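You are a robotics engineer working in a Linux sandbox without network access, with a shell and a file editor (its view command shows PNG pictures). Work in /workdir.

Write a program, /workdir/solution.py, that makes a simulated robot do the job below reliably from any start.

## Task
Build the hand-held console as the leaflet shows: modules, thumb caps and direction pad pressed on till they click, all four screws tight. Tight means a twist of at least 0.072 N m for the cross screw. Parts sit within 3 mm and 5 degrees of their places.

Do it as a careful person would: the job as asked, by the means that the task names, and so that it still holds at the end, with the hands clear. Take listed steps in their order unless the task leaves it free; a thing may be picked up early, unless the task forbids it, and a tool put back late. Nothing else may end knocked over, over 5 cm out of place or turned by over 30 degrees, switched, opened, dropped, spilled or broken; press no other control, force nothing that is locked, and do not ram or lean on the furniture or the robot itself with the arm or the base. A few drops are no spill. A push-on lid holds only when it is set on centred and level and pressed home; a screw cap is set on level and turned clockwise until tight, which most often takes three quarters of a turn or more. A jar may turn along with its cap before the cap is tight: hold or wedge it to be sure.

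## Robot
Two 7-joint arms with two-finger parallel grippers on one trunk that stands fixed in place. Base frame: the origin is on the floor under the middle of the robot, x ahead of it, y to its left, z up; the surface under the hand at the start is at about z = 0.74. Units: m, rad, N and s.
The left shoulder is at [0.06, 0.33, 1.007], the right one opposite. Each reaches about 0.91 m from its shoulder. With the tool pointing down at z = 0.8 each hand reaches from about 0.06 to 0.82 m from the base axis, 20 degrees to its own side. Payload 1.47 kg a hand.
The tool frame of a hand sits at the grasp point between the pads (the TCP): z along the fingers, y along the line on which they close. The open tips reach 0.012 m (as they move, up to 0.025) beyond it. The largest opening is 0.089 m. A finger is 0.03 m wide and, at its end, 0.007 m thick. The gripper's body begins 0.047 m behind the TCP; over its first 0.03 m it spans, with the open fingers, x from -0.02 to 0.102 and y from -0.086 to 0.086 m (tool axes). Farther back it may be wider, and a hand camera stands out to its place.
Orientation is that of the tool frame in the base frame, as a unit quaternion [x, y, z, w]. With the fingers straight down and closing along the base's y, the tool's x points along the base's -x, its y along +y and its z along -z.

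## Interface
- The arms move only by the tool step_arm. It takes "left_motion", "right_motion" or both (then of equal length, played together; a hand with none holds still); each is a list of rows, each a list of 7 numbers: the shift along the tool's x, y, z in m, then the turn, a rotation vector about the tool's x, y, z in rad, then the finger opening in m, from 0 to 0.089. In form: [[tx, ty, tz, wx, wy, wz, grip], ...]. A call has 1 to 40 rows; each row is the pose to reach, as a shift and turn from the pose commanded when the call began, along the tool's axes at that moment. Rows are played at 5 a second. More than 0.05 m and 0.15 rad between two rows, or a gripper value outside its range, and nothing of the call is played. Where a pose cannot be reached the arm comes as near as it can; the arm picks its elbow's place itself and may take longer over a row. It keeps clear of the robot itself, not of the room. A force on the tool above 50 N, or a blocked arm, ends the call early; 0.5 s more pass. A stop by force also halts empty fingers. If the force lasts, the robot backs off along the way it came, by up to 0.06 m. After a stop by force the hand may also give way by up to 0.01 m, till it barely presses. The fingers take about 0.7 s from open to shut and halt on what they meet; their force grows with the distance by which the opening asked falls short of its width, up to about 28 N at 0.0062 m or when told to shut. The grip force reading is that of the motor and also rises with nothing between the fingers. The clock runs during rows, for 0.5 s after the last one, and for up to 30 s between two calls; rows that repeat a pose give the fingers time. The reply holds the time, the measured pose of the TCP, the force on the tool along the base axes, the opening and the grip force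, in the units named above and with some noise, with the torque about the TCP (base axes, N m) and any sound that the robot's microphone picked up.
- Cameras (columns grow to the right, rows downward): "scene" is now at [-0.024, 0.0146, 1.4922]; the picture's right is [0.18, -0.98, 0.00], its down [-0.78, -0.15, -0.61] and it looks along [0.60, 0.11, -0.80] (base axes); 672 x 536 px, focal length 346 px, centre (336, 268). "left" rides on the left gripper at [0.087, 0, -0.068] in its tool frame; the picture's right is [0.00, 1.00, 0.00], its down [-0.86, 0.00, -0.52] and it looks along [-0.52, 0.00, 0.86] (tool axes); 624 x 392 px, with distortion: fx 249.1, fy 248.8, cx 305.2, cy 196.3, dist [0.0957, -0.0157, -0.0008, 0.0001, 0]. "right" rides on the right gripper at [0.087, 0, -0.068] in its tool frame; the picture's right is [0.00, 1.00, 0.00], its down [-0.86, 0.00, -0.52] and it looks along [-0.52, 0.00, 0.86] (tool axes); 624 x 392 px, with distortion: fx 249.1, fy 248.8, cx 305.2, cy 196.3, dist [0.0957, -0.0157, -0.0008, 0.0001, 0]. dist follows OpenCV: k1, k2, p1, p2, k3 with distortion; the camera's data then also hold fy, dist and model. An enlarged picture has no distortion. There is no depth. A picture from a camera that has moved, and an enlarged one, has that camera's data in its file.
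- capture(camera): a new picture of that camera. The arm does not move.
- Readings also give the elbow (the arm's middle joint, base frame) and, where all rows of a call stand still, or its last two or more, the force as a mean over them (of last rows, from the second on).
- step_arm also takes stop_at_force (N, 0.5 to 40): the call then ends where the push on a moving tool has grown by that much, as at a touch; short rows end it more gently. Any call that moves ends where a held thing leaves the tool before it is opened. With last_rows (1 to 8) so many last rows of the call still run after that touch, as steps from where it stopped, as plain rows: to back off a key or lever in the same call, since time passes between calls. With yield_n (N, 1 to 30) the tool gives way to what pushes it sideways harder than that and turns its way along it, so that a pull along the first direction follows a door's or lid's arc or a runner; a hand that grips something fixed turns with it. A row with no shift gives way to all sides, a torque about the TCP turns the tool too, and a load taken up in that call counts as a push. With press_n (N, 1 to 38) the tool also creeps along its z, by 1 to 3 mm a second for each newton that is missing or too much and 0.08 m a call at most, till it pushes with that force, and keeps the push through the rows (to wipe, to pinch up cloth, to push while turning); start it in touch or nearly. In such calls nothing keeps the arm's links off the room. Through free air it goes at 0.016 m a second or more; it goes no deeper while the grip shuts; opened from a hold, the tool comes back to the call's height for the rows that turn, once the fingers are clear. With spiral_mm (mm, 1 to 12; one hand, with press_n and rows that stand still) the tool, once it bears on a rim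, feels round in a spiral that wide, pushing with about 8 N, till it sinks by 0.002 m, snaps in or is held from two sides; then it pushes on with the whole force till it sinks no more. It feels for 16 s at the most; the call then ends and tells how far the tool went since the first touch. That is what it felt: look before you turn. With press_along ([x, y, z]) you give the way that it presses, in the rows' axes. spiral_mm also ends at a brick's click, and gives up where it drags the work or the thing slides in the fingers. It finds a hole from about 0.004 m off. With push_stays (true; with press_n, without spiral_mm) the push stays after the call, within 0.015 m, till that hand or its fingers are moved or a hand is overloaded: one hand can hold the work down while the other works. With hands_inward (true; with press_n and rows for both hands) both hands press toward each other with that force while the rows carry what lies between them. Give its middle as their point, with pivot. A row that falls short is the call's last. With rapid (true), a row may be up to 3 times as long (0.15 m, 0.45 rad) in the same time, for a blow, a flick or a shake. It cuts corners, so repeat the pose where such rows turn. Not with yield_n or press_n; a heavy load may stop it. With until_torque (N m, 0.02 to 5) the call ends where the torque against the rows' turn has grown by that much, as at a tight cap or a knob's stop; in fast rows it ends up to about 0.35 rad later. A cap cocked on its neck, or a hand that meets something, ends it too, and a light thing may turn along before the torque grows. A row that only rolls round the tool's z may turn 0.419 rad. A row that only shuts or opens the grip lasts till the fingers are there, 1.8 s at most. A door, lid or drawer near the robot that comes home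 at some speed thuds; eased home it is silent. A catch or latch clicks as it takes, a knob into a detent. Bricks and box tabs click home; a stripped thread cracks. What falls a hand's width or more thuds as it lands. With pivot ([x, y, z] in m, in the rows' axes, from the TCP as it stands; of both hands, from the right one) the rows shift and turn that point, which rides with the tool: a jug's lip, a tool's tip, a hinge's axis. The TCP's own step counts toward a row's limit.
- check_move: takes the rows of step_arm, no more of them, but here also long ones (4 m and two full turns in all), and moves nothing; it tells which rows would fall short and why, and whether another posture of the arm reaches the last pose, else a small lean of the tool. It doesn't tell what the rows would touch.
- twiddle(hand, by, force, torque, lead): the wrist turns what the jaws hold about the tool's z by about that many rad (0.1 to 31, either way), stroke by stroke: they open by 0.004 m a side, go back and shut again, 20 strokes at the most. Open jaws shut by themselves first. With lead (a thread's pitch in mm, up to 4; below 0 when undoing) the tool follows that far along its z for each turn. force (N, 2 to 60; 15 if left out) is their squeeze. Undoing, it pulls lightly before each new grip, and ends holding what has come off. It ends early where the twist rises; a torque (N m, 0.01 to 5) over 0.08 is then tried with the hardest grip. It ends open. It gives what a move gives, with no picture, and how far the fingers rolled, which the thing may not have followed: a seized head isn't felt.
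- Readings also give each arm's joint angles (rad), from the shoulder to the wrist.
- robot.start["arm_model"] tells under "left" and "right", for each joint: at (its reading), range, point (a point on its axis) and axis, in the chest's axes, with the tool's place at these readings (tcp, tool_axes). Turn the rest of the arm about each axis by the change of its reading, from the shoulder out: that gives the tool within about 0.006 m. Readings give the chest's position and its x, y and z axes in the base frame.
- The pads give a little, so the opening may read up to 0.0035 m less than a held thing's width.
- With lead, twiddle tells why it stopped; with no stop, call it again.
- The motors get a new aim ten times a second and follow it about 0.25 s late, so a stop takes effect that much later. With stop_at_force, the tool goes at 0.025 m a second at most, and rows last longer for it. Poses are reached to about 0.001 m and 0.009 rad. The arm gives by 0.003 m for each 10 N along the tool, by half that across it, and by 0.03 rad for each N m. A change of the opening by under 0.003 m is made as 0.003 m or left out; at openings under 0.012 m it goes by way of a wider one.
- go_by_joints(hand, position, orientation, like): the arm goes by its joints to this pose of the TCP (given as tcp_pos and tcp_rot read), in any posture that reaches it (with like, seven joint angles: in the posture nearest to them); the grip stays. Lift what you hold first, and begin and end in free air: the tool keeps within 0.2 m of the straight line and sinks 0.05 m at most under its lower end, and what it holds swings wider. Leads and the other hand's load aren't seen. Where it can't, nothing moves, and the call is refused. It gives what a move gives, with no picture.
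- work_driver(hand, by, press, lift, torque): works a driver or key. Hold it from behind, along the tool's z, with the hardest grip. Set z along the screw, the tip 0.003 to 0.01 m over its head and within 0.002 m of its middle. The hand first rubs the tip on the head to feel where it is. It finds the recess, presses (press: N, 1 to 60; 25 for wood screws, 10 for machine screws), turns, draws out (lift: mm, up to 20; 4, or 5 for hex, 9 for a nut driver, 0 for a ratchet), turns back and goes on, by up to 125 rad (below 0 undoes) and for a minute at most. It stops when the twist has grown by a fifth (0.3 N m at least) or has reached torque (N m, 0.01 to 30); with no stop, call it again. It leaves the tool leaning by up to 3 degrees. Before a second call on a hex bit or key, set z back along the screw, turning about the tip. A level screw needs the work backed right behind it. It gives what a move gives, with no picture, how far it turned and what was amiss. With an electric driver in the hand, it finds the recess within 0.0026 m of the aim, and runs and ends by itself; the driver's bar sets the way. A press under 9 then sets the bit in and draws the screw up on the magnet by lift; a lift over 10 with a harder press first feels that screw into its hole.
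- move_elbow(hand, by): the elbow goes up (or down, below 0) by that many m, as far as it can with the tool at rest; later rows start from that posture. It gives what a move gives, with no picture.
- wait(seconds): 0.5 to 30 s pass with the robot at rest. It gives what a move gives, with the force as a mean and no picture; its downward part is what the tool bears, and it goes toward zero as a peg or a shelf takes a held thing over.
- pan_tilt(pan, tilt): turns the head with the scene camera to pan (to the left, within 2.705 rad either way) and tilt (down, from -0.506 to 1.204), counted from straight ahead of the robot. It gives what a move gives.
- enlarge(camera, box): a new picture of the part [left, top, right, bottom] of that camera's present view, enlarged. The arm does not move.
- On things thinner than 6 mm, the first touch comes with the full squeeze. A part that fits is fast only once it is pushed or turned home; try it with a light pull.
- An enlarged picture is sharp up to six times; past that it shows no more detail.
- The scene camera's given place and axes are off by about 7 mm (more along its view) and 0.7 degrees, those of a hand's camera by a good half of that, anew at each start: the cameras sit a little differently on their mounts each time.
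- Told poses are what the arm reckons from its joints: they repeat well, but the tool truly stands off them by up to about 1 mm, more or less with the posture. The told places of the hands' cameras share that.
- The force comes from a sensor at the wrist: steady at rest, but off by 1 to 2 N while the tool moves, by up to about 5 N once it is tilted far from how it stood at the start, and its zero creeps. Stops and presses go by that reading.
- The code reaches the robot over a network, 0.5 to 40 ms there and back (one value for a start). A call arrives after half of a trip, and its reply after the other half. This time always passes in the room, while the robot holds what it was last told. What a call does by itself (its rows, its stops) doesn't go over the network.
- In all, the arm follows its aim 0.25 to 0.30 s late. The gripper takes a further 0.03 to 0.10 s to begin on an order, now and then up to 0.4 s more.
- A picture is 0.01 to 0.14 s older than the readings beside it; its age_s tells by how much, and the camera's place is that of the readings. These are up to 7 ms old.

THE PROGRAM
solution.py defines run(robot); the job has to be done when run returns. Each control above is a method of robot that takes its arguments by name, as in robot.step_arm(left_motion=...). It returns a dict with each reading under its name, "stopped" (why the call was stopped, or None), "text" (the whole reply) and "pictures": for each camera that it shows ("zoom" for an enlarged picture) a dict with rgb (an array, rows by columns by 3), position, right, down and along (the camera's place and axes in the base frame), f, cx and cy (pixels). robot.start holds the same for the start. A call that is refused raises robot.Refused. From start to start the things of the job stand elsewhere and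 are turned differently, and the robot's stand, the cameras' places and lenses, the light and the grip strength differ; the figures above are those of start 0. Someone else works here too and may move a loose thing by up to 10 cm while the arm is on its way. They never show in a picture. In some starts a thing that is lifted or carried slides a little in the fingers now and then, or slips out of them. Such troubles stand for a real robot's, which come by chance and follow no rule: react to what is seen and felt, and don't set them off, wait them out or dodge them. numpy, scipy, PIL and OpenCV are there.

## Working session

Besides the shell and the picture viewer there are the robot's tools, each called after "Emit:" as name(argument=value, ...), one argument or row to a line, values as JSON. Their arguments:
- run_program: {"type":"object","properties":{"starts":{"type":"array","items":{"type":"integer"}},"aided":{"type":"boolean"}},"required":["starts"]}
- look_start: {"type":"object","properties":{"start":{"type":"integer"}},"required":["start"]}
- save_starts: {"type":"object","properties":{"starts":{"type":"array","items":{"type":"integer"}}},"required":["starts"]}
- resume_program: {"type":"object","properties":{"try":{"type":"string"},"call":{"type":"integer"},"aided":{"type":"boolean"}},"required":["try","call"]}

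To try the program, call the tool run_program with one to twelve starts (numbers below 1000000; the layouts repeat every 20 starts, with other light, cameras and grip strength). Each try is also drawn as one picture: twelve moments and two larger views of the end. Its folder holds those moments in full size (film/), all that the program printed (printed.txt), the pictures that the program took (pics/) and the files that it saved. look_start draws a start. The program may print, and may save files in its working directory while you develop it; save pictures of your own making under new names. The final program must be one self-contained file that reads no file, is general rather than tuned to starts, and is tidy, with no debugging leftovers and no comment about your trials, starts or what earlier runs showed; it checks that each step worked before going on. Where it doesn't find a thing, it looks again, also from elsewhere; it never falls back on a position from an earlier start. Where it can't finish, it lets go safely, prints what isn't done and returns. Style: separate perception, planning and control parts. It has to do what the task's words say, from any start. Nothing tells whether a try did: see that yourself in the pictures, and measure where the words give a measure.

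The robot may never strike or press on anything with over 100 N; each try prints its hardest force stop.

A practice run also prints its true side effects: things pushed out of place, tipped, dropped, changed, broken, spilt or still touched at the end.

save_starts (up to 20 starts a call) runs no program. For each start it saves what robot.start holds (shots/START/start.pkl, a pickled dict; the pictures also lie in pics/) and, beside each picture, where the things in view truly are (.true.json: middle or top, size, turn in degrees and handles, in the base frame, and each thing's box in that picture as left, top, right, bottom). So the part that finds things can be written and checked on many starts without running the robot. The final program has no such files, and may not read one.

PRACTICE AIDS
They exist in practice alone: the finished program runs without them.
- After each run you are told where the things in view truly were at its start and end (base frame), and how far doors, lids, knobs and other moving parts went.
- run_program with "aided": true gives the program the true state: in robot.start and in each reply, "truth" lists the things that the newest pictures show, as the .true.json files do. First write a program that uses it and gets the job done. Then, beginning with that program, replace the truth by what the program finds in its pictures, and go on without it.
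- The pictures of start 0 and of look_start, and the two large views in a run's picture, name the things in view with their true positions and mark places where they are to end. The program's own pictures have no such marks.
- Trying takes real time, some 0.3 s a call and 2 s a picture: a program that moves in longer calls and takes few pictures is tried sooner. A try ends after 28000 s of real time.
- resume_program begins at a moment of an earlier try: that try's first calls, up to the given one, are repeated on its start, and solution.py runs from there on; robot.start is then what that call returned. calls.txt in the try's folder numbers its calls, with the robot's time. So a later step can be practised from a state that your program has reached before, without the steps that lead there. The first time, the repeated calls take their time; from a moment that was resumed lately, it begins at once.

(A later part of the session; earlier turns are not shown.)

```bash
cd /workdir && cat dev/harness.py dev/m15.py dev/m1.py; cat mk ev sm ln
```

```text
# ---------------- dev harness
import sys, glob, pickle, time, traceback, os, re
np.set_printoptions(precision=2, suppress=True, linewidth=220)
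_LOG = open('log.txt', 'w', buffering=1)
_print = print
def print(*a):
    _print(*a, file=_LOG)
    if not str(a[0]).startswith(('short by', 'gauge', 'crown', 'seated', 'tug', 'head at', 'driven', 'twists')): _SAID.append(' '.join(map(str, a)))
_SAID = []
def log(*a): _print(*a, file=_LOG)
def fmt(X): return '(%.1f %.1f %.1f yaw %.1f tilt %.1f)' % (*(X[:3, 3] * 1e3), np.degrees(yaw_of(X)), np.degrees(tilt_of(X)))
SHAPES = {s.name + ('*' if s in (SCREW, DRIVER, BLADE) else ''): s for s in globals().values() if isinstance(s, Shape)}
class Spy:
    def __init__(s, r, n=0): s.r = r; s.n = n; s.start = r.start; s.Refused = r.Refused; s.t = time.time(); s.truth = {}; s.pics = 0
    def __getattr__(s, name):
        f = getattr(s.r, name)
        def call(**k):
            t = time.time()
            try: o = f(**k)
            except s.Refused as e: log('  REFUSED', name, e); s.n += COUNT_REFUSED; raise
            s.n += 1
            for x in o.get('truth', []) or []: s.truth.setdefault(x['name'], []).append(x)
            if name in ('enlarge', 'capture'):
                for p in o['pictures'].values(): p['n'] = s.n
                return o
            side = k.get('hand') or ('left' if 'left_motion' in k else 'right')
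            rows = k.get(side + '_motion'); rest = {a: b for a, b in k.items() if not a.endswith('motion') and a not in ('hand', 'position', 'orientation', 'like')}
            extra = ' | '.join(l for l in o['text'].split('\n') if l.strip() and not re.match(r'(time|left_|right_|chest|head pan|truth|left joints allow|right joints allow)', l))
            R = Rotation.from_quat(o[side + '_tcp_rot']).as_matrix()
            log('  #%d t%.0f r%.1f %s %s' % (s.n, o['time'], time.time() - t, name[:4], side[0]), '%dx%s' % (len(rows), np.array(rows[-1]) * 1e3) if rows else np.array(o[side + '_joint angles']), rest or '',
                'p', np.array(o[side + '_tcp_pos']) * 1e3, 'F', np.array(o[side + '_force']), 'M', np.array(o[side + '_moment']) * 1e3, 'w%.1f g%.0f' % (o[side + '_grip_width'] * 1e3, o[side + '_grasp_force']), extra[:400], 'STOP:' + o['stopped'] if o.get('stopped') else '')
            return o
        return call
COUNT_REFUSED = 1
_view = View.__init__
def _vinit(s, picture, *a, **k): _view(s, picture, *a, **k); s.n = picture.get('n', 0); s.picture = picture
View.__init__ = _vinit
_FITS = []
_T0 = time.time()
def _show(x): return x.name if isinstance(x, Shape) else x.side if isinstance(x, Hand) else x.shape.name if isinstance(x, (Step, Found)) else fmt(x) if getattr(x, 'shape', 0) == (4, 4) else ('way %.2f %s' % (x.cost, x.hand.side if x.hand else '') + (' w%.0f gcost %.2f %s' % (x.grip.width * 1e3, x.grip.cost, 'odd tilt %.0f rest %.0f' % (np.degrees(np.pi - tilt_of(x.start @ x.grip.tool)), np.degrees(tilt_of(x.grip.rest))) if isinstance(x.grip, OddGrip) else '') if x.grip else '') + (' to ' + fmt(x.goal) if x.goal is not None else '')) if isinstance(x, Way) else ''
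def _wrap(C, name):
    f = getattr(C, name)
    def g(s, *a, **k):
        if C is not Planner: log('>', name, *map(_show, a), '[%.0fs]' % (time.time() - _T0))
        r = f(s, *a, **k)
        if C is Planner and getattr(a[1], 'clutter', 0) is not None: log('>', name, _show(r))
        return r
    setattr(C, name, g)
for _C in (Workshop, Lookout, Handler, Fitter, Fastener):
    for _n in [n for n in vars(_C) if n[0] != '_' and n not in ('use', 'snaps', 'clicked', 'photograph_seat', 'holder', 'tip_height', 'persist', 'tasks', 'fitting', 'driver_back', 'work_through', 'hover_over') and not n.startswith('sight') and callable(getattr(_C, n))]: _wrap(_C, _n)
_wrap(Planner, 'to_seat'); _wrap(Planner, 'to_relay')
_depth = [0]
def _spyfit(name):
    f = globals()[name]
    def g(shape, *a, **k):
        _depth[0] += 1
        try: r = f(shape, *a, **k)
        finally: _depth[0] -= 1
        if _depth[0] == 0:
            views = sum(a[0], []) if name == 'recognise_tumbled' else next(x for x in a if isinstance(x, list) and x and isinstance(x[0], View))
            rating, res = (r[0] if r else (0, None)) if isinstance(r, list) else r if isinstance(r, tuple) else (-1, r)
            if res is not None and len(views[0].covers):
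                log('   ', name, shape.name, [v.n for v in views], fmt(res.pose), 'q%.2f s%.0f' % (res.quality, res.support), 'rating %.2f' % rating if rating >= 0 else '',
                    'moved', untwist(inverse(a[1]) @ res.pose @ inverse(a[0])) * 1e3 if name == 'held_fit' else untwist(inverse(a[0]) @ res.pose) * 1e3 if getattr(a[0], 'shape', 0) == (4, 4) else '')
                if len(views[0].covers): _FITS.append((name, [n for n, x in SHAPES.items() if x is shape][0], res.pose, a[0] if getattr(a[0], 'shape', 0) == (4, 4) else None, [(v.n, {k: x for k, x in v.picture.items() if k != 'rgb'}, v.mount, v.covers) for v in views]))
        return r
    globals()[name] = g
for _n in ('fit', 'settle_fit', 'track', 'best_turn', 'recognise', 'held_fit', 'seated_fit', 'recognise_tumbled'): _spyfit(_n)
_bf = blade_fit
def blade_fit(pose, views, doubt, swinging):
    _depth[0] += 1
    try: r = _bf(pose, views, doubt, swinging)
    finally: _depth[0] -= 1
    log('    blade_fit', [v.n for v in views], 'q%.2f c%.2f' % (r.quality, tip_contrast(r.pose, views)), 'tip moved', apply(inverse(pose) @ r.pose, (0, 0, DRIVER_TIP)) * 1e3 + [0, 0, 103.3])
    _FITS.append(('blade', 'blade*', r.pose, pose, [(v.n, {k: x for k, x in v.picture.items() if k != 'rgb'}, v.mount, v.covers) for v in views]))
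    return r
_cm = camera_mount
def camera_mount(s):
    r = _cm(s); log('    mount', untwist(r[0]) * 1e3, fmt(r[1]), np.array(r[2]) * 1e3); return r
_hm = head_mount
def head_mount(l):
    r = _hm(l); log('    head', untwist(r) * 1e3, len(l)); return r
class _P(pickle.Pickler):
    def persistent_id(s, o):
        if isinstance(o, Spy): return ('robot',)
        if isinstance(o, Shape): return ('shape', [n for n, x in SHAPES.items() if x is o][0])
        if isinstance(o, Survey): return ('survey', [v.picture for v in o.views], o.views[0].mount)
        if isinstance(o, type) and o.__name__ in globals() and globals()[o.__name__] is o and o.__module__ == Workshop.__module__: return ('class', o.__name__)
def checkpoint(shop, tag):
    with open('ck_%s.pkl' % tag, 'wb') as f: _P(f).dump((shop.robot.n, shop))
    log('CHECKPOINT', tag, 'call', shop.robot.n)
def restore(robot, path):
    spy = Spy(robot)
    class U(pickle.Unpickler):
        def persistent_load(s, p):
            return spy if p[0] == 'robot' else SHAPES[p[1]] if p[0] == 'shape' else globals()[p[1]] if p[0] == 'class' else Survey([View(x, *p[2:]) for x in p[1]], BENCH)
    spy.n, shop = U(open(path, 'rb')).load()
    return shop
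def resume(robot, path, n=None):
    shop = restore(robot, glob.glob('/workdir/runs/' + path)[0])
    if n: shop.robot.n = n
    if not hasattr(shop, 'handler'):
        shop.handler = Handler(shop.planner, shop.lookout)
        shop.fitter = Fitter(shop.console, shop.planner, shop.lookout, shop.handler)
        shop.fastener = Fastener(shop.hands, shop.console, shop.planner, shop.lookout, shop.handler)
    if not hasattr(shop.lookout, 'landmarks'): shop.lookout.landmarks = []; shop.lookout.room.half_width = 0.225
    for h in shop.hands:
        if not hasattr(h.arm, 'barred'): a = h.arm; a.barred = []; a.posts = np.array([a.shoulder, a.shoulder * [1, -1, 1], a.shoulder * [-1, 0, 1]])[:, :2]
    if not hasattr(shop.lookout, 'once_free'): shop.lookout.once_free = 0.0; shop.lookout.room.survey = shop.lookout.survey
    if not hasattr(shop.fitter, 'snaps_before'): shop.fitter.snaps_before = {}; shop.fastener.begun = set()
    if 'left_tcp_pos' in robot.start:
        for h in shop.hands: h.note(robot.start); h.centre, h.moves = h.reading, 1
    return shop
def go(shop, first=0, last=99):
    tasks = shop.tasks(); persist = Workshop.persist
    def logged(s, action, arguments):
        k = next((k for k, t in enumerate(tasks) if t[1] == action and t[2] == arguments), None)
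        if k is not None: log('TASK', k, tasks[k][0])
        ok = persist(s, action, arguments)
        if k is not None and ok: checkpoint(s, k)
        return ok
    Workshop.persist = logged
    rest = shop.work_through(tasks[first:last + 1])
    print('FAILED ' + rest[0][0] if rest else 'DONE')
    Workshop.persist = persist
    if last == 99: shop.stand_down()
def run(robot):
    try: main(robot)
    except Exception: log(traceback.format_exc()); _SAID.append(" < ".join(f.name for f in traceback.extract_tb(sys.exc_info()[2])[::-1] if f.name != "g") + " " + repr(sys.exc_info()[1]))
    pickle.dump(_FITS, open('fits.pkl', 'wb'))
    _print('\n'.join(_SAID)[-1500:])
def dropping(shop, plan, seed, lean=(-0.3, 0.9), over=0.6):
    """dev: lets parts fall on purpose. plan: {part name: number of drops for each step}"""
    rng = np.random.default_rng(seed); count = {}
    offer = Fitter.offer
    def dropper(s, hand, step, seat):
        if count.get(step, 0) >= plan.get(step.shape.name, 0): return offer(s, hand, step, seat)
        count[step] = count.get(step, 0) + 1
        load = hand.load; big = step.shape.radius > 0.04
        for _ in range(200):
            if rng.random() < over: p = apply(s.console.pose, (rng.uniform(-.13, .13), rng.uniform(-.07, .07), 0))
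            else:
                p = load.source[:3, 3] + rng.uniform(.1, .9) * (s.console.pose[:3, 3] - load.source[:3, 3])
            tool = hand.pose @ turn_z(rng.uniform(-.5, .5)) @ turn_y(rng.uniform(*lean) * (.15 if big else 1)) @ turn_x(rng.uniform(-.3, .3) * (.3 if big else 1))
            mid = apply(tool @ load.hold, load.shape.middle)
            tool = shift(p[0] - mid[0], p[1] - mid[1], -0.2) @ tool
            tool = hand.raised(tool)
            if hand.arm.strain(tool) < 2 and hand.room.admits(tool, .089): break
        hand.travel(tool)
        pose = hand.pose @ load.hold; hand.load = None
        log('DROP', step.shape.name, fmt(pose), 'in console', fmt(inverse(s.console.pose) @ pose))
        hand.set_fingers(min(WIDE_OPEN, hand.width + 0.03))
        raise Slip(load.shape, pose)
    Fitter.offer = dropper
    Workshop.TRIES = 4 + max(plan.values())
def main(robot):
    name, k, last, seed, plan = open('/workdir/dev/ck.txt').read().split(None, 4)
    shop = resume(robot, '%s*/ck_%s.pkl' % (name, k))
    dropping(shop, eval(plan), int(seed))
    go(shop, int(k) + 1, int(last))
def main(robot):
    go(Workshop(Spy(robot)))
#!/bin/bash
cd /workdir
if [ -n "$1" ]; then cat src/*.py dev/harness.py dev/$1.py > solution.py; else cat src/*.py > solution.py; fi
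python3 -m py_compile solution.py && (python3 -m pyflakes solution.py 2>/dev/null | grep -v redefinition | head)
#!/bin/bash
# ev RUN [n]: events of drop tests
grep -n "TASK\|setback\|DROP\|recognise_tumbled\|^> to_\|Error\|^> find_fallen\|^> find_on\|best_turn\|^> look_over\|CHECKP" $(ls -d runs/$1*)/log.txt | sed 's/  */ /g; s/recognise_tumbled/RT/; s/ moved.*//; s/\[\([0-9]*\),[^]]*\]/[\1..]/' | cut -c1-${3:-150} | tail -${2:-60}
#!/bin/bash
# sm RUN : one-line-per-task summary
grep -n "TASK\|CHECK\|setback\|short by\|^seated\|^tug\|^gauge\|^crown\|^head at\|^driven\|REFUSED\|Error" $(ls -d runs/$1*)/log.txt | cut -c1-85 | sed 's/  */ /g; s/^[0-9]*:short by/sb/; s/^[0-9]*:CHECKPOINT [0-9]* call/ck/; s/^[0-9]*:seated [a-z ]*\[ *\([-0-9.]*\) *\([-0-9.]*\) *\([-0-9.]*\).*\]/seat \1 \2 \3/; s/fit the //; s/^[0-9]*:tug \(.....\).*/tug \1/; s/^[0-9]*:gauge \(.....\).*/g \1/; s/:TASK/:T/; s/^[0-9]*:head at/head/; s/^[0-9]*:driven/driven/; s/tighten a screw/tighten/; s/setback: /!/' | tr '\n' ';' | sed 's/;\([0-9]*:T \)/\n\1/g' | tail -${2:-30}; echo
#!/bin/bash
# ln RUN from to [width] : compact full log lines
sed -n "$2,$3p" $(ls -d runs/$1*)/log.txt | sed 's/  */ /g; s/ r[0-9.]* / /; s/{.stop_at_force.: \([0-9.]*\)}/sf\1/; s/ tilt 0.0//; s/\[ /[/g; s/ \]/]/g; s/stopped in row \([0-9]*\).*/STOP\1/; s/.pivot.: \[[^]]*\],* *//; s/.press_n.: /pn/; s/.until_torque.: /ut/; s/0\. 0\. 0\. 0\. 0\. 0\./0/' | cut -c1-${4:-170}
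```

```bash
cd /workdir && sed -n 1,330p src/e_planning.py
```

```text
# ======================================================================== planning: arms and grips

DOWN = np.diag([1.0, -1.0, -1.0, 1.0])
CAMERA_LEAN = np.arctan2(0.5175, 0.8557)
CAMERA = shift(0.087, 0, -0.068) @ turn_y(-CAMERA_LEAN) @ turn_z(np.pi / 2)
WIDE_OPEN, RELEASE = 0.089, 6.5 * MM
SHOULDER_RADIUS, POST_RADII = 0.165, (0.19, 0.225, 0.225)
BENCH = 0.74
ABOVE_ALL = BENCH + 0.066
OVER_PARTS, OVER_BARE = 0.031, 0.012
BODY = np.array([(x, y, z) for x in (-0.025, 0.105) for y in (-0.086, 0, 0.086) for z in (-0.047, -0.08)]
                + [(0.125, y, z) for y in (-0.05, 0, 0.05) for z in (-0.06, -0.12)]
                + [(0.056 * np.cos(a), 0.056 * np.sin(a), z) for a in np.arange(12) * np.pi / 6
                   for z in (-0.077, -0.12, -0.18, -0.24, -0.3)])


def finger_points(width):
    """Points on the outside of both fingers, in the tool frame."""
    half, tip = width / 2, finger_reach(width)
    ends = [(x, y, 0.0 if abs(x) < 0.014 else -0.002) for x in np.linspace(-0.015, 0.015, 11) for y in (0, 0.0035, 0.007)]
    backs = [(x, 0.0145, z) for x in np.linspace(-0.0095, 0.0095, 5) for z in (-0.009, -0.02)]
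    return np.array([(x, side * (half + y), tip + z) for x, y, z in ends + backs for side in (-1, 1)])


def corners_of(shape):
    return np.array(list(itertools.product((-0.5, 0.5), (-0.5, 0.5), (0, 1)))) * shape.size


def equivalents(shape, pose, steps=12):
    """The poses in which the part looks the same."""
    period = shape.period or 2 * np.pi / steps
    return [pose @ turn_z(k * period) for k in range(int(round(2 * np.pi / period)))]


class Kinematics:
    """One arm's joints, from the model that the robot gives."""

    def __init__(self, model, chest):
        self.axes = unit(model["axis"]) @ chest[:3, :3].T
        self.points = apply(chest, model["point"])
        self.at = np.array(model["at"])
        self.low, self.high = np.array(model["range"]).T
        self.tool = chest @ frame(Rotation.from_matrix(np.array(model["tool_axes"]).T).as_matrix(), model["tcp"])
        self.shoulder = self.points[0]
        self.posts = np.array([self.shoulder, self.shoulder * [1, -1, 1], self.shoulder * [-1, 0, 1]])[:, :2]
        self.barred = []

    def forward(self, joints):
        """The tool's pose, and a point on each joint's axis with that axis."""
        rot, pos = np.eye(3), np.zeros(3)
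        points, axes = np.empty((7, 3)), np.empty((7, 3))
        for k, (point, axis, angle) in enumerate(zip(self.points, self.axes, joints - self.at)):
            points[k], axes[k] = rot @ point + pos, rot @ axis
            rot = rot @ rotation(axis, angle)
            pos = points[k] - rot @ point
        return frame(rot, pos) @ self.tool, points, axes

    def seed(self, pose):
        wrist = pose[:3, 3] - 0.247 * pose[:3, 2] - self.shoulder
        joints = np.array([np.sign(self.axes[0, 2]) * np.arctan2(wrist[1], wrist[0]), 0.3, 0, 1.5, 0, 1.3, 0])
        tool, _, axes = self.forward(joints)
        rest = tool[:3, :3].T @ pose[:3, :3]
        joints[6] = np.arctan2(rest[1, 0] - rest[0, 1], rest[0, 0] + rest[1, 1]) * np.sign(axes[6] @ tool[:3, 2])
        return joints

    def solve(self, pose, seed=None):
        """Joint angles for the pose, with the elbow up; None where there are none."""
        if np.linalg.norm(pose[:3, 3] - 0.2 * pose[:3, 2] - self.shoulder) > 0.79:
            return None
        joints = self.seed(pose) if seed is None else np.array(seed, float)
        for _ in range(50):
            tool, points, axes = self.forward(joints)
            miss = np.r_[pose[:3, 3] - tool[:3, 3], 0.3 * Rotation.from_matrix(pose[:3, :3] @ tool[:3, :3].T).as_rotvec(),
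                         -0.004 * joints[2]]
            jacobian = np.vstack([np.cross(axes, tool[:3, 3] - points).T, 0.3 * axes.T, 0.004 * np.eye(7)[2]])
            change = np.linalg.solve(jacobian.T @ jacobian + 1e-5 * np.eye(7), jacobian.T @ miss)
            joints = wrap(joints + change * min(1.0, 0.4 / max(np.abs(change).max(), 1e-9)))
            joints[3] = np.clip(joints[3] % (2 * np.pi), 0.45, 3.3) if joints[3] < -2 else max(joints[3], 0.45)
            if np.abs(change).max() < 1e-3:
                break
        within = np.all((joints > self.low + 0.03) & (joints < self.high - 0.03))
        return joints if within and np.linalg.norm(miss[:6]) < 1 * MM else None

    def strain(self, pose):
        """How awkward the pose is for the arm; infinite where it should not be tried."""
        joints = self.solve(pose)
        if joints is None:
            return np.inf
        room = np.minimum(joints - self.low, self.high - joints)
        points = self.forward(joints)[1]
        wrist = np.r_[points[[4, 6]], apply(pose, [(0, 0, -0.07)])]
        off_posts = (np.linalg.norm(wrist[:, None, :2] - self.posts, axis=2) - POST_RADII).min()
        if joints[3] < 0.6 or room.min() < 0.1 or points[3:6, 2].min() < BENCH + 0.13 or off_posts < 0:
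            return np.inf
        refusals = sum(apart(pose, other) < 0.12 and pose[:3, 2] @ other[:3, 2] > 0.85 for other in self.barred)
        return float(3 * np.clip(0.5 - room, 0, None).sum() + 3 * max(0.0, 1.0 - joints[3])
                     + 2 * max(0.0, 0.35 - abs(joints[5])) + 0.1 * abs(joints[6]) + 0.1 * abs(joints[4])
                     + 30 * max(0.0, 0.05 - off_posts) + 3 * refusals)

    def route(self, start, goal, depth=3):
        """Postures between which joint motion keeps the tool near the straight line."""
        middle = self.forward((start + goal) / 2)[0]
        straight = (self.forward(start)[0][:3, 3] + self.forward(goal)[0][:3, 3]) / 2
        away = middle[:3, 3] - straight
        if depth and (np.linalg.norm(away) > 0.06 or away[2] < -0.008):
            via = self.solve(frame(middle[:3, :3], straight), (start + goal) / 2)
            if via is not None:
                return self.route(start, via, depth - 1) + self.route(via, goal, depth - 1)
        return [goal]


class Room:
    """What the hands have to keep off: the bench with the things on it, and the leaflet at its back."""

    def __init__(self):
        self.foot, self.half_width = flat(0.78, 0.1, BENCH, 0), 2.0
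        self.survey = None

    def gaps(self, points):
        """How far the points are in front of the leaflet's face, or beside it."""
        local = apply(inverse(self.foot @ turn_y(LEAFLET_LEAN)), points)
        return np.maximum(-local[..., 0], np.abs(local[..., 1]) - self.half_width)

    def gap(self, points):
        return float(self.gaps(points).min())

    def crowding(self, tool, width):
        """By how much the gripper at this pose comes nearer to the leaflet than it should; infinite on the bench."""
        body = apply(tool, BODY)
        low = body[body[:, 2] < BENCH + OVER_PARTS]
        if len(low) and (low[:, 2].min() < BENCH + OVER_BARE or self.survey.spare[self.survey.plan.cells(low)].min() < 0.028):
            return np.inf
        return max(0.0, 0.008 - self.gap(body), 0.003 - self.gap(apply(tool, finger_points(width))))

    def admits(self, tool, width):
        return self.crowding(tool, width) == 0


class Grip:
    """A way to take a part: where the finger tips are in the part's frame, and how far apart.

    At a yaw of zero the fingers close along the part's y. A lean turns the tool about that line, a roll across it.
    `edge` is how far from the middle of the fingers' ends the part is taken, `axle` the height of a lying round part.
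    In a `bearing` grip the fingers' ends are set on the part. `rest` is the part's pose over a place on the bench
    at which it is laid down, `leeway` how far short of the grip the fingers may be stopped, and `shortfall` by how
    much their opening may read less than the width.
    """

    def __init__(self, x, y, tips, yaw, width, play=12, edge=0, lean=0.0, roll=0.0, axle=None, risk=0.0, bearing=False,
                 shortfall=3.6):
        self.tips, self.width, self.bearing, self.shortfall = tips * MM, width * MM, bearing, shortfall * MM
        self.rest, self.leeway = np.eye(4), max(1.2 * MM, 3.2 * MM - self.tips)
        self.opening = min(WIDE_OPEN, self.width + play * MM)
        self.cost = risk + 2 * float(np.hypot(lean, roll))
        tool = (flat(x * MM, y * MM, 0, yaw) @ DOWN @ turn_y(lean) @ turn_x(roll)
                @ shift(-edge * MM, 0, -finger_reach(self.width)))
        lack = self.tips - apply(tool, np.r_[finger_points(self.width), finger_points(self.opening)])[:, 2].min()
        aside = 0.0 if axle is None else (axle * MM - lack) * np.tan(roll)
        self.tool = shift(z=lack) @ turn_z(yaw) @ shift(y=aside) @ turn_z(-yaw) @ tool

    def footprint(self):
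        """Points of the part's frame that the fingers sweep or lean over, with a margin."""
        ys = np.linspace(self.width / 2, self.opening / 2 + 0.0095, 12)
        return apply(self.tool, [(x, side * y, finger_reach(self.width) - back) for x in np.linspace(-0.017, 0.017, 24)
                                 for y in ys for side in (-1, 1) for back in (0, 0, 0.012)])


class OddGrip(Grip):
    """A grip on a part that has fallen. It is laid down as near to its proper attitude as the hand can lean
    while the gripper's body keeps the given headroom over the bench."""

    ATTITUDES = np.array([DOWN @ turn_y(lean) @ turn_x(roll)
                          for lean in np.arange(-25, 37) * 0.03 for roll in np.arange(-4, 5) * 0.08])

    def __init__(self, shape, tool, width, opening, bite, cost, headroom):
        self.tool, self.width, self.opening, self.bearing = tool, width, opening, False
        self.leeway, self.shortfall = max(1.2 * MM, bite - 2 * MM), min(7 * MM, 0.65 * width)
        hold, ups = inverse(tool), self.ATTITUDES[:, 2, :3].T
        part, fingers, body = ((points @ ups).min(axis=0) for points in (apply(hold, shape.hull), finger_points(opening), BODY))
        floors = np.minimum(part, fingers - 0.5 * MM)
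        misses = np.abs(np.arccos(np.clip((hold @ shape.own)[:3, 2] @ ups, -1, 1)) - tilt_of(shape.own))
        costs = 3 * misses + 10 * np.clip(misses - 1.3, 0, 0.6) + 80 * (part - floors) + 0.4 * np.arccos(-ups[2])
        costs[body - floors < headroom + 0.5 * MM] = np.inf
        best = np.argmin(costs)
        laid = self.ATTITUDES[best] @ hold
        self.rest = turn_z(-yaw_of(laid)) @ shift(*-apply(laid, shape.middle)[:2], -floors[best]) @ laid
        self.cost = cost + costs[best]


def approaches(shape, pose):
    """Tool frames at the part's middle whose fingers close on opposite faces of it, or nearly so."""
    body = pose @ shape.own
    body, turns = (body, (0, np.pi / 2)) if shape.body.period else (spun(body, UP), np.arange(6) * np.pi / 6)
    lines = [body[:3, 2]] + [(body @ turn_z(turn))[:3, 1] for turn in turns]
    lines = [line for line in lines if abs(line[2]) < 0.65]
    lines += [unit([*unit(line[:2]), np.sign(line[2]) * max(0.15, abs(line[2]) - 0.3)]) for line in lines if abs(line[2]) > 0.25]
    for line, lean in itertools.product(lines + [-line for line in lines], (-0.52, -0.42, -0.2, 0, 0.3, 0.6, 0.88, 1.0, 1.07)):
        down = unit(line * line[2] - UP)
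        yield frame(np.c_[np.cross(line, down), line, down], apply(pose, shape.middle)) @ turn_y(lean)


def pinches(points):
    """Where the fingers' ends may go to pinch a part whose points are given along the tool's axes, from its middle.

    Each comes as a cost, the middle between the ends, the width, and how far inside the pads the part is met.
    """
    nearest, side = points[:, 2].min(), np.abs(points[:, 0]).max()
    edges = np.unique(np.round(np.linspace(-1, 1, 9) * min(0.02, 0.0105 + 0.3 * side), 3))
    for edge, depth in itertools.product(edges, np.arange(nearest + 3 * MM, min(8 * MM, nearest + 0.034), 1.25 * MM)):
        inside = np.minimum(0.015 - np.abs(points[:, 0] - edge), depth - points[:, 2])
        sure, near = points[inside > 2 * MM], points[inside > -1.5 * MM, 1]
        if len(sure) < 6 or np.ptp(near) > np.ptp(sure[:, 1]) + 1 * MM:
            continue
        faces = sure[:, 1].min(), sure[:, 1].max()
        met = [(inside > 2 * MM) & (np.abs(points[:, 1] - face) < 0.3 * MM) for face in faces]
        first, second = (points[contact].mean(axis=0) * [1, 0, 1] for contact in met)
        width, bite = faces[1] - faces[0], min(inside[contact].max() for contact in met)
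        skew = np.linalg.norm(first - second) / max(width, 1 * MM)
        if 4 * MM < width < WIDE_OPEN - 0.008 and skew < 0.4:
            cost = 4 * skew + 50 * np.linalg.norm(first + second) + 300 * max(0.0, 5 * MM - bite) + 5 * abs(edge)
            yield cost, (edge, np.mean(faces), depth), width, bite


def either_way(x, y, tips, yaw, width, play=12, leans=(0,), edge=9, risk=0.0):
    """A grip with the camera on one side or the other. A leaning one takes the part near the lower finger corner."""
    return [Grip(x, y, tips, yaw + turn, width, play, -edge * np.sign(lean), lean, risk=risk)
            for turn in (0, np.pi) for lean in leans]


def looking_at(point, distance, yaw, slant=0.0):
    """The tool's pose at which the camera has the point a little above the middle of its picture.

    Without a slant the camera is right over the point; with one it stands off to the tool's x.
    """
    rot = turn_z(yaw) @ DOWN @ turn_y(CAMERA_LEAN - 0.17 - slant)
    sight = (rot @ CAMERA)[:3, :3] @ [0, -np.sin(0.17), np.cos(0.17)]
    return frame(rot[:3, :3], np.asarray(point) - distance * sight - rot[:3, :3] @ CAMERA[:3, 3])


def spread_out(poses, count):
    """Some of the poses, as differently turned as can be."""
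    turns = Rotation.from_matrix([pose[:3, :3] for pose in poses])
    axes = np.array([pose[:3, 2] for pose in poses])
    nearest, chosen = np.full(len(poses), np.inf), [0]
    while len(chosen) < min(count, len(poses)):
        last = chosen[-1]
        other = (turns * turns[last].inv()).magnitude() + np.linalg.norm(axes - axes[last], axis=1)
        nearest = np.minimum(nearest, other)
        chosen.append(int(np.argmax(nearest)))
    return [poses[k] for k in chosen]


def free_places(survey, room, size, margin, yaws):
    """Level poses at which a thing of this size stands on bare bench, with the room left round each."""
    places = np.stack(np.meshgrid(np.arange(0.28, 0.68, 0.008), np.arange(-0.3, 0.45, 0.008)), axis=-1).reshape(-1, 2)
    radius = min(size[1] / 2, 0.014)
    xs, ys = (np.linspace(radius - s / 2, s / 2 - radius, int(s / 0.012) + 1) for s in size[:2])
    spots = np.array([(x, y, 0) for x in xs for y in ys])
    for yaw in yaws:
        spare = room[survey.plan.cells(places[:, None] + apply(turn_z(yaw), spots)[:, :2])].min(axis=1) - radius
        yield yaw, places[spare > margin], spare[spare > margin]


def relay_places(survey, shape, pose, shoulders):
    """Free places for a part that both hands reach, the best first."""
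    room = survey.room(without=[(shape, pose)])
    found = []
    for yaw, places, spare in free_places(survey, room, shape.size, 0.012, np.radians(np.arange(0, 180, 30))):
        reach = np.linalg.norm(places[:, None] - np.array(shoulders)[:, :2], axis=2)
        cost = (10 * np.clip(np.maximum(reach - 0.58, 0.36 - reach), 0, None).sum(axis=1)
                + 30 * np.clip(0.045 - spare, 0, None) + 0.5 * np.linalg.norm(places - pose[:2, 3], axis=1)
                + 20 * np.clip(survey.front_edge() + 0.06 + shape.radius / 2 - places[:, 0], 0, None))
        if len(places):
            found += [(cost.min(), flat(*places[np.argmin(cost)], survey.height, yaw + turn)) for turn in (0, np.pi)]
    return sorted(found, key=lambda entry: entry[0])


def work_spot(survey, seen_at, shoulders):
    """Where the back shell is best built on: within reach of the nearer hand for sure, and of both if possible."""
    room = survey.room(without=[(BACK, seen_at)])
    near, far = sorted(shoulders, key=lambda shoulder: np.linalg.norm(shoulder - seen_at[:3, 3]))
    best = np.inf, seen_at
    here = [(yaw_of(seen_at), seen_at[None, :2, 3], np.array([0.03]))]
    options = free_places(survey, room, BACK.size, 0.012, yaw_of(seen_at) + np.radians(np.arange(-90, 90, 10)))
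    for moved, (yaw, places, spare) in enumerate(itertools.chain(here, options)):
        if not len(places):
            continue
        corners, ends = (places[:, None] + apply(turn_z(yaw), points)[:, :2]
                         for points in (corners_of(BACK)[::2], [(-0.086, 0, 0), (0.086, 0, 0)]))
        first, second = np.linalg.norm(corners - near[:2], axis=2), np.linalg.norm(ends - far[:2], axis=2)
        cost = (40 * np.clip(np.maximum(first - 0.68, 0.29 - first), 0, None).max(axis=1)
                + np.clip(15 * np.maximum(second - 0.65, 0.33 - second).max(axis=1), 0, 0.9) + 0.5 * second.max(axis=1)
                + 20 * np.clip(survey.front_edge() + 0.05 - corners[..., 0].min(axis=1), 0, None)
                + 30 * np.clip(0.032 - spare, 0, None) + 0.05 * abs(wrap(yaw - yaw_of(seen_at))) + 0.1 * bool(moved))
        if cost.min() < best[0]:
            best = cost.min(), flat(*places[np.argmin(cost)], seen_at[2, 3], yaw)
    return best[1]

# ======================================================================== planning: the steps of the leaflet

QUARTER = np.pi / 2
LEANS = (0, 0.3, -0.3, 0.6, -0.6)


class Step:
    """One part and its seat in the console.

    `guide` is the fitted part that the seat belongs to, `entry` the height over the seat at which the part
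    first meets it, and `slack` the height up to which a part that has come to rest counts as gone in. A part that
    clicks home has a `crown`, the point on its top where it may be pressed, and the `forces` that it takes while
    it is held. A `snug` one has to be felt into its sockets.
    """

    def __init__(self, shape, seat, guide, grips, entry, slack=2.0, crown=None, forces=(), snug=False):
        self.shape, self.seat, self.guide, self.grips = shape, shift(*np.array(seat) * MM), guide, grips
        self.entry, self.slack, self.forces, self.snug = entry * MM, slack * MM, forces, snug
        self.crown = None if crown is None else np.array(crown) * MM

    def seats(self):
        """The poses in the console that the part may be brought to."""
        return [seat @ inverse(self.shape.own) for seat in equivalents(self.shape.body, self.seat, 24)]


def two_ways(tips, along_y, along_x, **slants):
    return either_way(0, 0, tips, 0, along_y, **slants) + either_way(0, 0, tips, QUARTER, along_x, **slants)


def screw_grips(leans, turns=(0,), skews=(0,)):
```

```bash
cd /workdir && sed -n 330,600p src/e_planning.py
```

```text
def screw_grips(leans, turns=(0,), skews=(0,)):
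    """Grips on a lying screw's head, near a finger corner. Fingers that come askew turn the screw as they close."""
    grips = []
    for turn, skew, lean in itertools.product(turns, skews, leans):
        tips, edge = (-0.2, 3 / np.tan(2 * lean) - 14.5 * np.sign(lean)) if lean else (0.9, -11.5)
        grips += [Grip(0, 0, tips, turn + skew, 9, 10 - 16 * abs(roll) + 4 * abs(skew), edge, lean, roll, 4.7, 2 * abs(skew),
                       shortfall=6.6 if lean else 3.6) for roll in ((0,) if skew else (0, 0.12, -0.12))]
    return grips


BY_THE_FINS = [Grip(0, 0, 7.6, yaw, 20, bearing=True) for yaw in (0, np.pi)]
BY_THE_CAPACITORS = [Grip(-0.7, 3, 7.6, yaw, 6.9, bearing=True) for yaw in (0, np.pi)]
INNER_STEPS = [
    *(Step(SPEAKER, (x, -31, 3), BACK, [Grip(0, 0, 3.8, 0, 28)], 4) for x in (-57.5, 57.5)),
    Step(BATTERY, (0, 7, 3), BACK, two_ways(3.8, 36, 60), 4),
    Step(BOARD, (0, 4, 13), BACK, either_way(86, -16, 15, QUARTER, 28.6), 7),
    Step(AMPLIFIER, (33.15, 4, 15.8), BOARD, BY_THE_CAPACITORS, 6, 3.5, (0, 0, 14.4), (18, 26, 34), True),
    Step(PROCESSOR, (-23.75, 4, 15.8), BOARD, BY_THE_FINS, 6, 3.5, (0, 0, 14.6), (18, 26, 34), True),
    Step(SCREEN, (0, 4, 31.5), BOARD, either_way(0, 0, 1, 0, 58), 5),
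    Step(FRONT, (0, 0, 14), BACK, either_way(0, -39, 21.5, 0, 32, 16), 26, 4.5),
]
SCREW_STEPS = [Step(LYING_SCREW, (x, y, 48.2), FRONT, screw_grips([0]), 3.3, 1.3) for x, y in SCREW_HOLES]
OUTER_STEPS = [
    Step(PAD, (-86, -12, 35.3), FRONT, [Grip(0, 0, 9, 0, 27)], 7, 3.5, (0, 0, 14), (10, 19)),
    *(Step(CAP, (x, 23, 36), FRONT, [Grip(0, 0, 10.5, 0, 19)], 9, 4, (0, 0, 15), (6, 11)) for x in (-86, 86)),
]
LOOSE_GRIPS = {
    BACK: either_way(0, -53.5, 4.5, 0, 3, 20) + either_way(0, 53.5, 4.5, 0, 3, 14),
    SPEAKER: [Grip(0, 0, 1.5, 0, 28, edge=-9 * np.sign(lean), lean=lean) for lean in LEANS],
    BATTERY: two_ways(1.5, 36, 60, leans=LEANS),
    BOARD: [grip for yaw in (QUARTER, QUARTER - 0.7, QUARTER + 0.7)
            for grip in either_way(86, -16, 15, yaw, 28.6, leans=LEANS, edge=4)]
    + [grip for x, y in SCREEN_POSTS for yaw in (0, QUARTER)
       for grip in either_way(x, y, 10.5, yaw, 9, leans=LEANS, risk=1.0)],
    AMPLIFIER: two_ways(1.5, 34, 24, leans=LEANS),
    PROCESSOR: two_ways(1.5, 40, 40, leans=LEANS),
    SCREEN: either_way(0, 0, 1, 0, 58, leans=LEANS, edge=13),
    FRONT: either_way(0, -39, 12, 0, 32, 16, leans=LEANS) + either_way(0, 43, 12, 0, 24, 16, leans=LEANS),
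    PAD: [Grip(0, 0, 6, 0, 27, edge=-9 * np.sign(lean), lean=lean) for lean in LEANS],
    CAP: [Grip(0, 0, 6, 0, 19, edge=-9 * np.sign(lean), lean=lean) for lean in LEANS],
    LYING_SCREW: screw_grips(LEANS + (0.8, -0.8), (0, np.pi), (0, 0.45, -0.45, 0.85, -0.85)),
    LYING_DRIVER: [Grip(15, 0, 2 - 3 * abs(roll), 0, 27, 12 - 10 * abs(roll), roll=roll, axle=12.3)
                   for roll in (0, 0.15, -0.15, 0.27, -0.27, 0.38, -0.38)],
}
PLATE = 42 * MM
FROM_BEHIND = shift(z=74.5 * MM) @ turn_x(np.pi)
HANDLE_WIDTH = 32 * MM


def tip_of(load):
    """The held screwdriver's tip in the tool frame."""
    return apply(load.hold @ LYING_DRIVER.own, (0, 0, DRIVER_TIP))


class Console:
    """Where the console stands and what has been fitted so far."""

    def __init__(self):
        self.pose = None
        self.fitted = []

    def blockers(self, but=None):
        return [(shape.solids, self.pose @ seat) for shape, seat in self.fitted if shape is not but]

    def seat_of(self, part):
        return next(seat for shape, seat in self.fitted if shape is part)

    def pose_of(self, part):
        return self.pose @ self.seat_of(part)

    def gap(self, points):
        """How far the points are from the console and from all that stands out of it."""
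        outline = np.array([box(0, 0, 0.24, 0.11, 0, 0.051)])
        return np.inf if self.pose is None else float(clearances(points, outline, self.pose).min())

    def beneath(self, pose, margin=0.0):
        """Whether the console stands under this place, or within the margin of it."""
        return self.gap([(*pose[:2, 3], BENCH + 0.025)]) < margin

    def clearances(self, points):
        """How far each point is from the fitted parts."""
        if self.gap(points) > 0.01:
            return np.full(len(points), 0.01)
        return np.min([np.full(len(points), 0.01)] + [clearances(points, *blocker) for blocker in self.blockers()], axis=0)

    def admits(self, part, pose, play):
        """Whether a loose part can lie at this pose: not sunk into the bench or the console, and not a fitted one."""
        points, middle = apply(pose, part.walls[::len(part.walls) // 90 | 1]), apply(pose, part.middle)
        fitted = any(np.linalg.norm(apply(self.pose @ seat, shape.middle) - middle) < 0.007
                     for shape, seat in self.fitted if shape is part.body)
        return not fitted and points[:, 2].min() > BENCH - 3 * MM - play and np.mean(self.clearances(points) < -play) < 0.15

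    def leaves_be(self, part, pose):
        """Whether a part at this pose lies as it was laid out: level, and on the bench or on its trestles."""
        return near_level(part, pose) and pose[2, 3] < BENCH + part.rests.max() + 5 * MM and not self.beneath(pose)

    def remove(self, step):
        self.fitted = [(shape, seat) for shape, seat in self.fitted if not np.allclose(seat, step.seat)]

    def top_shell(self):
        return FRONT if any(shape is FRONT for shape, _ in self.fitted) else BACK

    def correct(self, part, seen_at):
        self.pose = seen_at @ inverse(self.seat_of(part))


class Way:
    """A way to move a part: by which hand and grip, from which of its like poses, to where and at what cost."""

    def __init__(self, cost=np.inf, hand=None, grip=None, start=None, goal=None):
        self.cost, self.hand, self.grip, self.start, self.goal = cost, hand, grip, start, goal


def cheapest(ways):
    return min(ways, key=lambda way: way.cost, default=Way())


class Planner:
    """Chooses hands, grips and places to look from."""

    def __init__(self, hands, room, console):
        self.hands, self.room, self.console = hands, room, console
        self.failed_grasps = []

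    def viewpoint(self, point, distance, hands):
        """A hand and a pose from which its camera looks down on the point."""
        ways = []
        for hand in hands:
            outward = np.arctan2(*(point - hand.arm.shoulder)[1::-1])
            far = 3 * np.linalg.norm(point - hand.arm.shoulder) + 0.2 * hand.parked + 2 * (hand.load is None)
            for turn, slant in itertools.product((0, -0.7, 0.7, -1.5, 1.5, 3), (0, -0.3, 0.3, -0.6)):
                pose = hand.raised(looking_at(point, distance, outward + turn, slant))
                if self.room.admits(pose, WIDE_OPEN):
                    ways.append(Way(hand.arm.strain(pose) + far + 2 * abs(slant) + 0.05 * abs(turn), hand, goal=pose))
                    if ways[-1].cost < far + 0.25:
                        break
        return cheapest(ways)

    def calibration_poses(self, hand, pose):
        """Poses from which the hand's camera sees a shell from many sides."""
        poses = [hand.raised(looking_at(apply(pose, (x, 0, 0)), distance, yaw, slant))
                 for x, distance, slant in ((0, 0.2, 0), (0.04, 0.21, 0.37), (-0.04, 0.21, 0.37), (0, 0.24, -0.35))
                 for yaw in np.radians([0, 45, -45, 90, -90, 135, -135, 180])]
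        poses = [p for p in poses if self.room.admits(p, WIDE_OPEN) and hand.arm.strain(p) < 1.5]
        return sorted(spread_out(poses, 7), key=lambda p: hand.arm.solve(p)[6]) if poses else []

    def first_within_reach(self, hand, poses):
        """The first of the poses that the hand can take over the things on the bench, or else the last."""
        poses = [hand.raised(pose) for pose in poses]
        return next((p for p in poses if self.room.admits(p, hand.opening) and hand.arm.strain(p) < 3), poses[-1])

    def tool_cost(self, hand, tool, grip):
        crowding = max(self.room.crowding(tool, grip.opening), 0.006 - self.console.gap(apply(tool, BODY)))
        cost = np.inf if crowding > 0.008 else hand.arm.strain(tool)
        return cost if np.isinf(cost) else 600 * crowding + max(cost, hand.arm.strain(shift(z=0.07) @ tool))

    def cramp(self, tool, opening):
        """The cost of fingers that come too near to the parts of the console."""
        return 1000 * max(0.0, 2 * MM - self.console.clearances(apply(tool, finger_points(opening)) + 1.5 * MM * UP).min())

    def odd_grips(self, shape, pose):
        """For each approach to a fallen part, the best grips for which the fingers find room."""
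        def free(grip):
            tool = pose @ grip.tool
            fingers = apply(tool, finger_points(grip.opening))
            floor = BENCH + (7.5 * MM if self.console.gap(fingers) < -2 * MM else 0.5 * MM)
            return (fingers[:, 2].min() > floor and self.room.admits(tool, grip.opening)
                    and self.console.clearances(np.r_[fingers, fingers - 0.02 * tool[:3, 2]]).min() > 1 * MM)
        grips = []
        for axes in approaches(shape, pose):
            local = inverse(pose) @ axes
            ways = [(local @ shift(*place) @ shift(z=-finger_reach(width)), width, width + play, bite, cost + risk)
                    for cost, place, width, bite in pinches(apply(inverse(local), shape.walls))
                    for play, risk in ((0.012, 0), (0.006, 0.4))]
            least = np.inf
            for headroom in (OVER_PARTS, OVER_BARE):
                ranked = sorted((OddGrip(shape, *way, headroom) for way in ways), key=lambda grip: grip.cost)
                grip = next(filter(free, (grip for grip in ranked if grip.cost < least - 0.3)), None)
                if grip is None:
                    break
                grips.append(grip)
                least = grip.cost
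        return sorted(grips, key=lambda grip: grip.cost)

    def pick_cost(self, hand, pose, grip, clutter):
        tool = pose @ grip.tool
        lowest = apply(tool, finger_points(grip.opening))[:, 2].min() - BENCH
        cost = np.inf if lowest < -5 * MM else self.tool_cost(hand, tool, grip) + grip.cost
        if np.isfinite(cost):
            cost += self.cramp(tool, grip.opening)
        if clutter is not None and lowest < 0.02:
            cost += 200 * max(0.0, clutter.share(apply(pose, grip.footprint())) - 0.004)
        alike = [apart(tool, failed) < 0.015 and abs(tool[:3, 1] @ failed[:3, 1]) > 0.9 for failed in self.failed_grasps]
        return cost + 2 * sum(alike)

    def seat_cost(self, hand, seat, grip):
        return self.tool_cost(hand, seat @ grip.tool, grip) + self.cramp(seat @ grip.tool, grip.width + RELEASE)

    def bench_cost(self, hand, place, grip):
        return self.tool_cost(hand, place @ grip.rest @ grip.tool, grip)

    def choose(self, found, goals, grips, cost_there, hands=None):
        """The cheapest way from where the part lies to one of the goals, which come with a cost each."""
        ways = []
        for hand, grip in itertools.product(hands or self.hands, grips):
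            starts = [found.pose] if isinstance(grip, OddGrip) else equivalents(found.shape, found.pose)
            here = cheapest(Way(self.pick_cost(hand, pose, grip, found.clutter), start=pose) for pose in starts)
            if here.cost < cheapest(ways).cost:
                there = cheapest(Way(cost + cost_there(hand, goal, grip), goal=goal) for cost, goal in goals)
                ways.append(Way(here.cost + there.cost + 0.1 * hand.parked, hand, grip, here.start, there.goal))
        return cheapest(ways)

    def to_seat(self, step, found):
        seats = [(0, self.console.pose @ seat) for seat in step.seats()]
        return self.choose(found, seats, step.grips, self.seat_cost) if near_level(found.shape, found.pose) else Way()

    def loose_grips(self, found):
        """The grips by which the part can be moved to another place on the bench."""
        shape, pose = found.shape, found.pose
        if self.console.leaves_be(shape, pose) or shape.radius > 0.04:
            return LOOSE_GRIPS[shape]
        return LOOSE_GRIPS[shape] * near_level(shape, pose) + self.odd_grips(shape, pose)

    def bench_goals(self, shape, pose, survey):
        """Free places for the part that both hands reach, each with a cost."""
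        places = relay_places(survey, shape, pose, [hand.arm.shoulder for hand in self.hands])
        if shape.period == 0 and places:
            return [(places[0][0], place) for place in equivalents(shape, places[0][1])]
        return places

    def to_relay(self, step, found, survey):
        """The way to a free place on the bench from which the part is easily fitted."""
        goals = [(cost + self.to_seat(step, Found(found.shape, place)).cost, place)
                 for cost, place in self.bench_goals(found.shape, found.pose, survey)]
        return self.choose(found, [goal for goal in goals if np.isfinite(goal[0])], self.loose_grips(found), self.bench_cost)

    def aside(self, hand, survey):
        """Where the hand can lay down what it holds."""
        load = hand.load
        way = cheapest(Way(cost + self.bench_cost(hand, place, load.grip), goal=place)
                       for cost, place in self.bench_goals(load.shape, load.source, survey))
        return load.source if np.isinf(way.cost) else way.goal

    def upright(self, hand, point, tip):
        """The tool's pose, pointing down, that has the tip of what it holds at the point."""
        outward = np.arctan2(*(point - hand.arm.shoulder)[1::-1])
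        poses = [flat(*point, outward + turn) @ DOWN @ shift(*-tip) for turn in (0, 0.8, -0.8)]
        return cheapest(Way(hand.arm.strain(pose), goal=pose) for pose in poses)

    def driving_hand(self):
        """The hand that best reaches all four screws with the screwdriver."""
        tip = apply(inverse(FROM_BEHIND), (0, 0, DRIVER_TIP))
        points = [apply(self.console.pose @ step.seat, (0, 0, 0.03)) for step in SCREW_STEPS]
        return cheapest(Way(sum(min(50, self.upright(hand, point, tip).cost) for point in points)
                            - 2 * np.sign(hand.arm.shoulder[1]), hand) for hand in self.hands).hand

    def meeting(self, side_hand, rear_hand, beside):
        """Where the screwdriver is held for the hand that takes it by the neck and the one that takes it from behind."""
        ways = []
        toward = np.sign(rear_hand.arm.shoulder[1])
        for x, y, turn, rise, spin in itertools.product((0.4, 0.48), (-0.07, 0, 0.07), (0, 0.4, -0.4), (0.7, 1.0), (0, 0.5, -0.5)):
            pose = flat(x, y, BENCH + 0.19, toward * QUARTER + turn) @ turn_y(QUARTER - rise) @ turn_z(spin)
            cost = sum(hand.arm.strain(pose @ tool @ shift(z=-back))
                       for hand, tool in ((side_hand, beside), (rear_hand, FROM_BEHIND)) for back in (0, 0.1))
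            ways.append(Way(cost + abs(spin) + abs(turn), goal=pose))
        return cheapest(ways).goal
```

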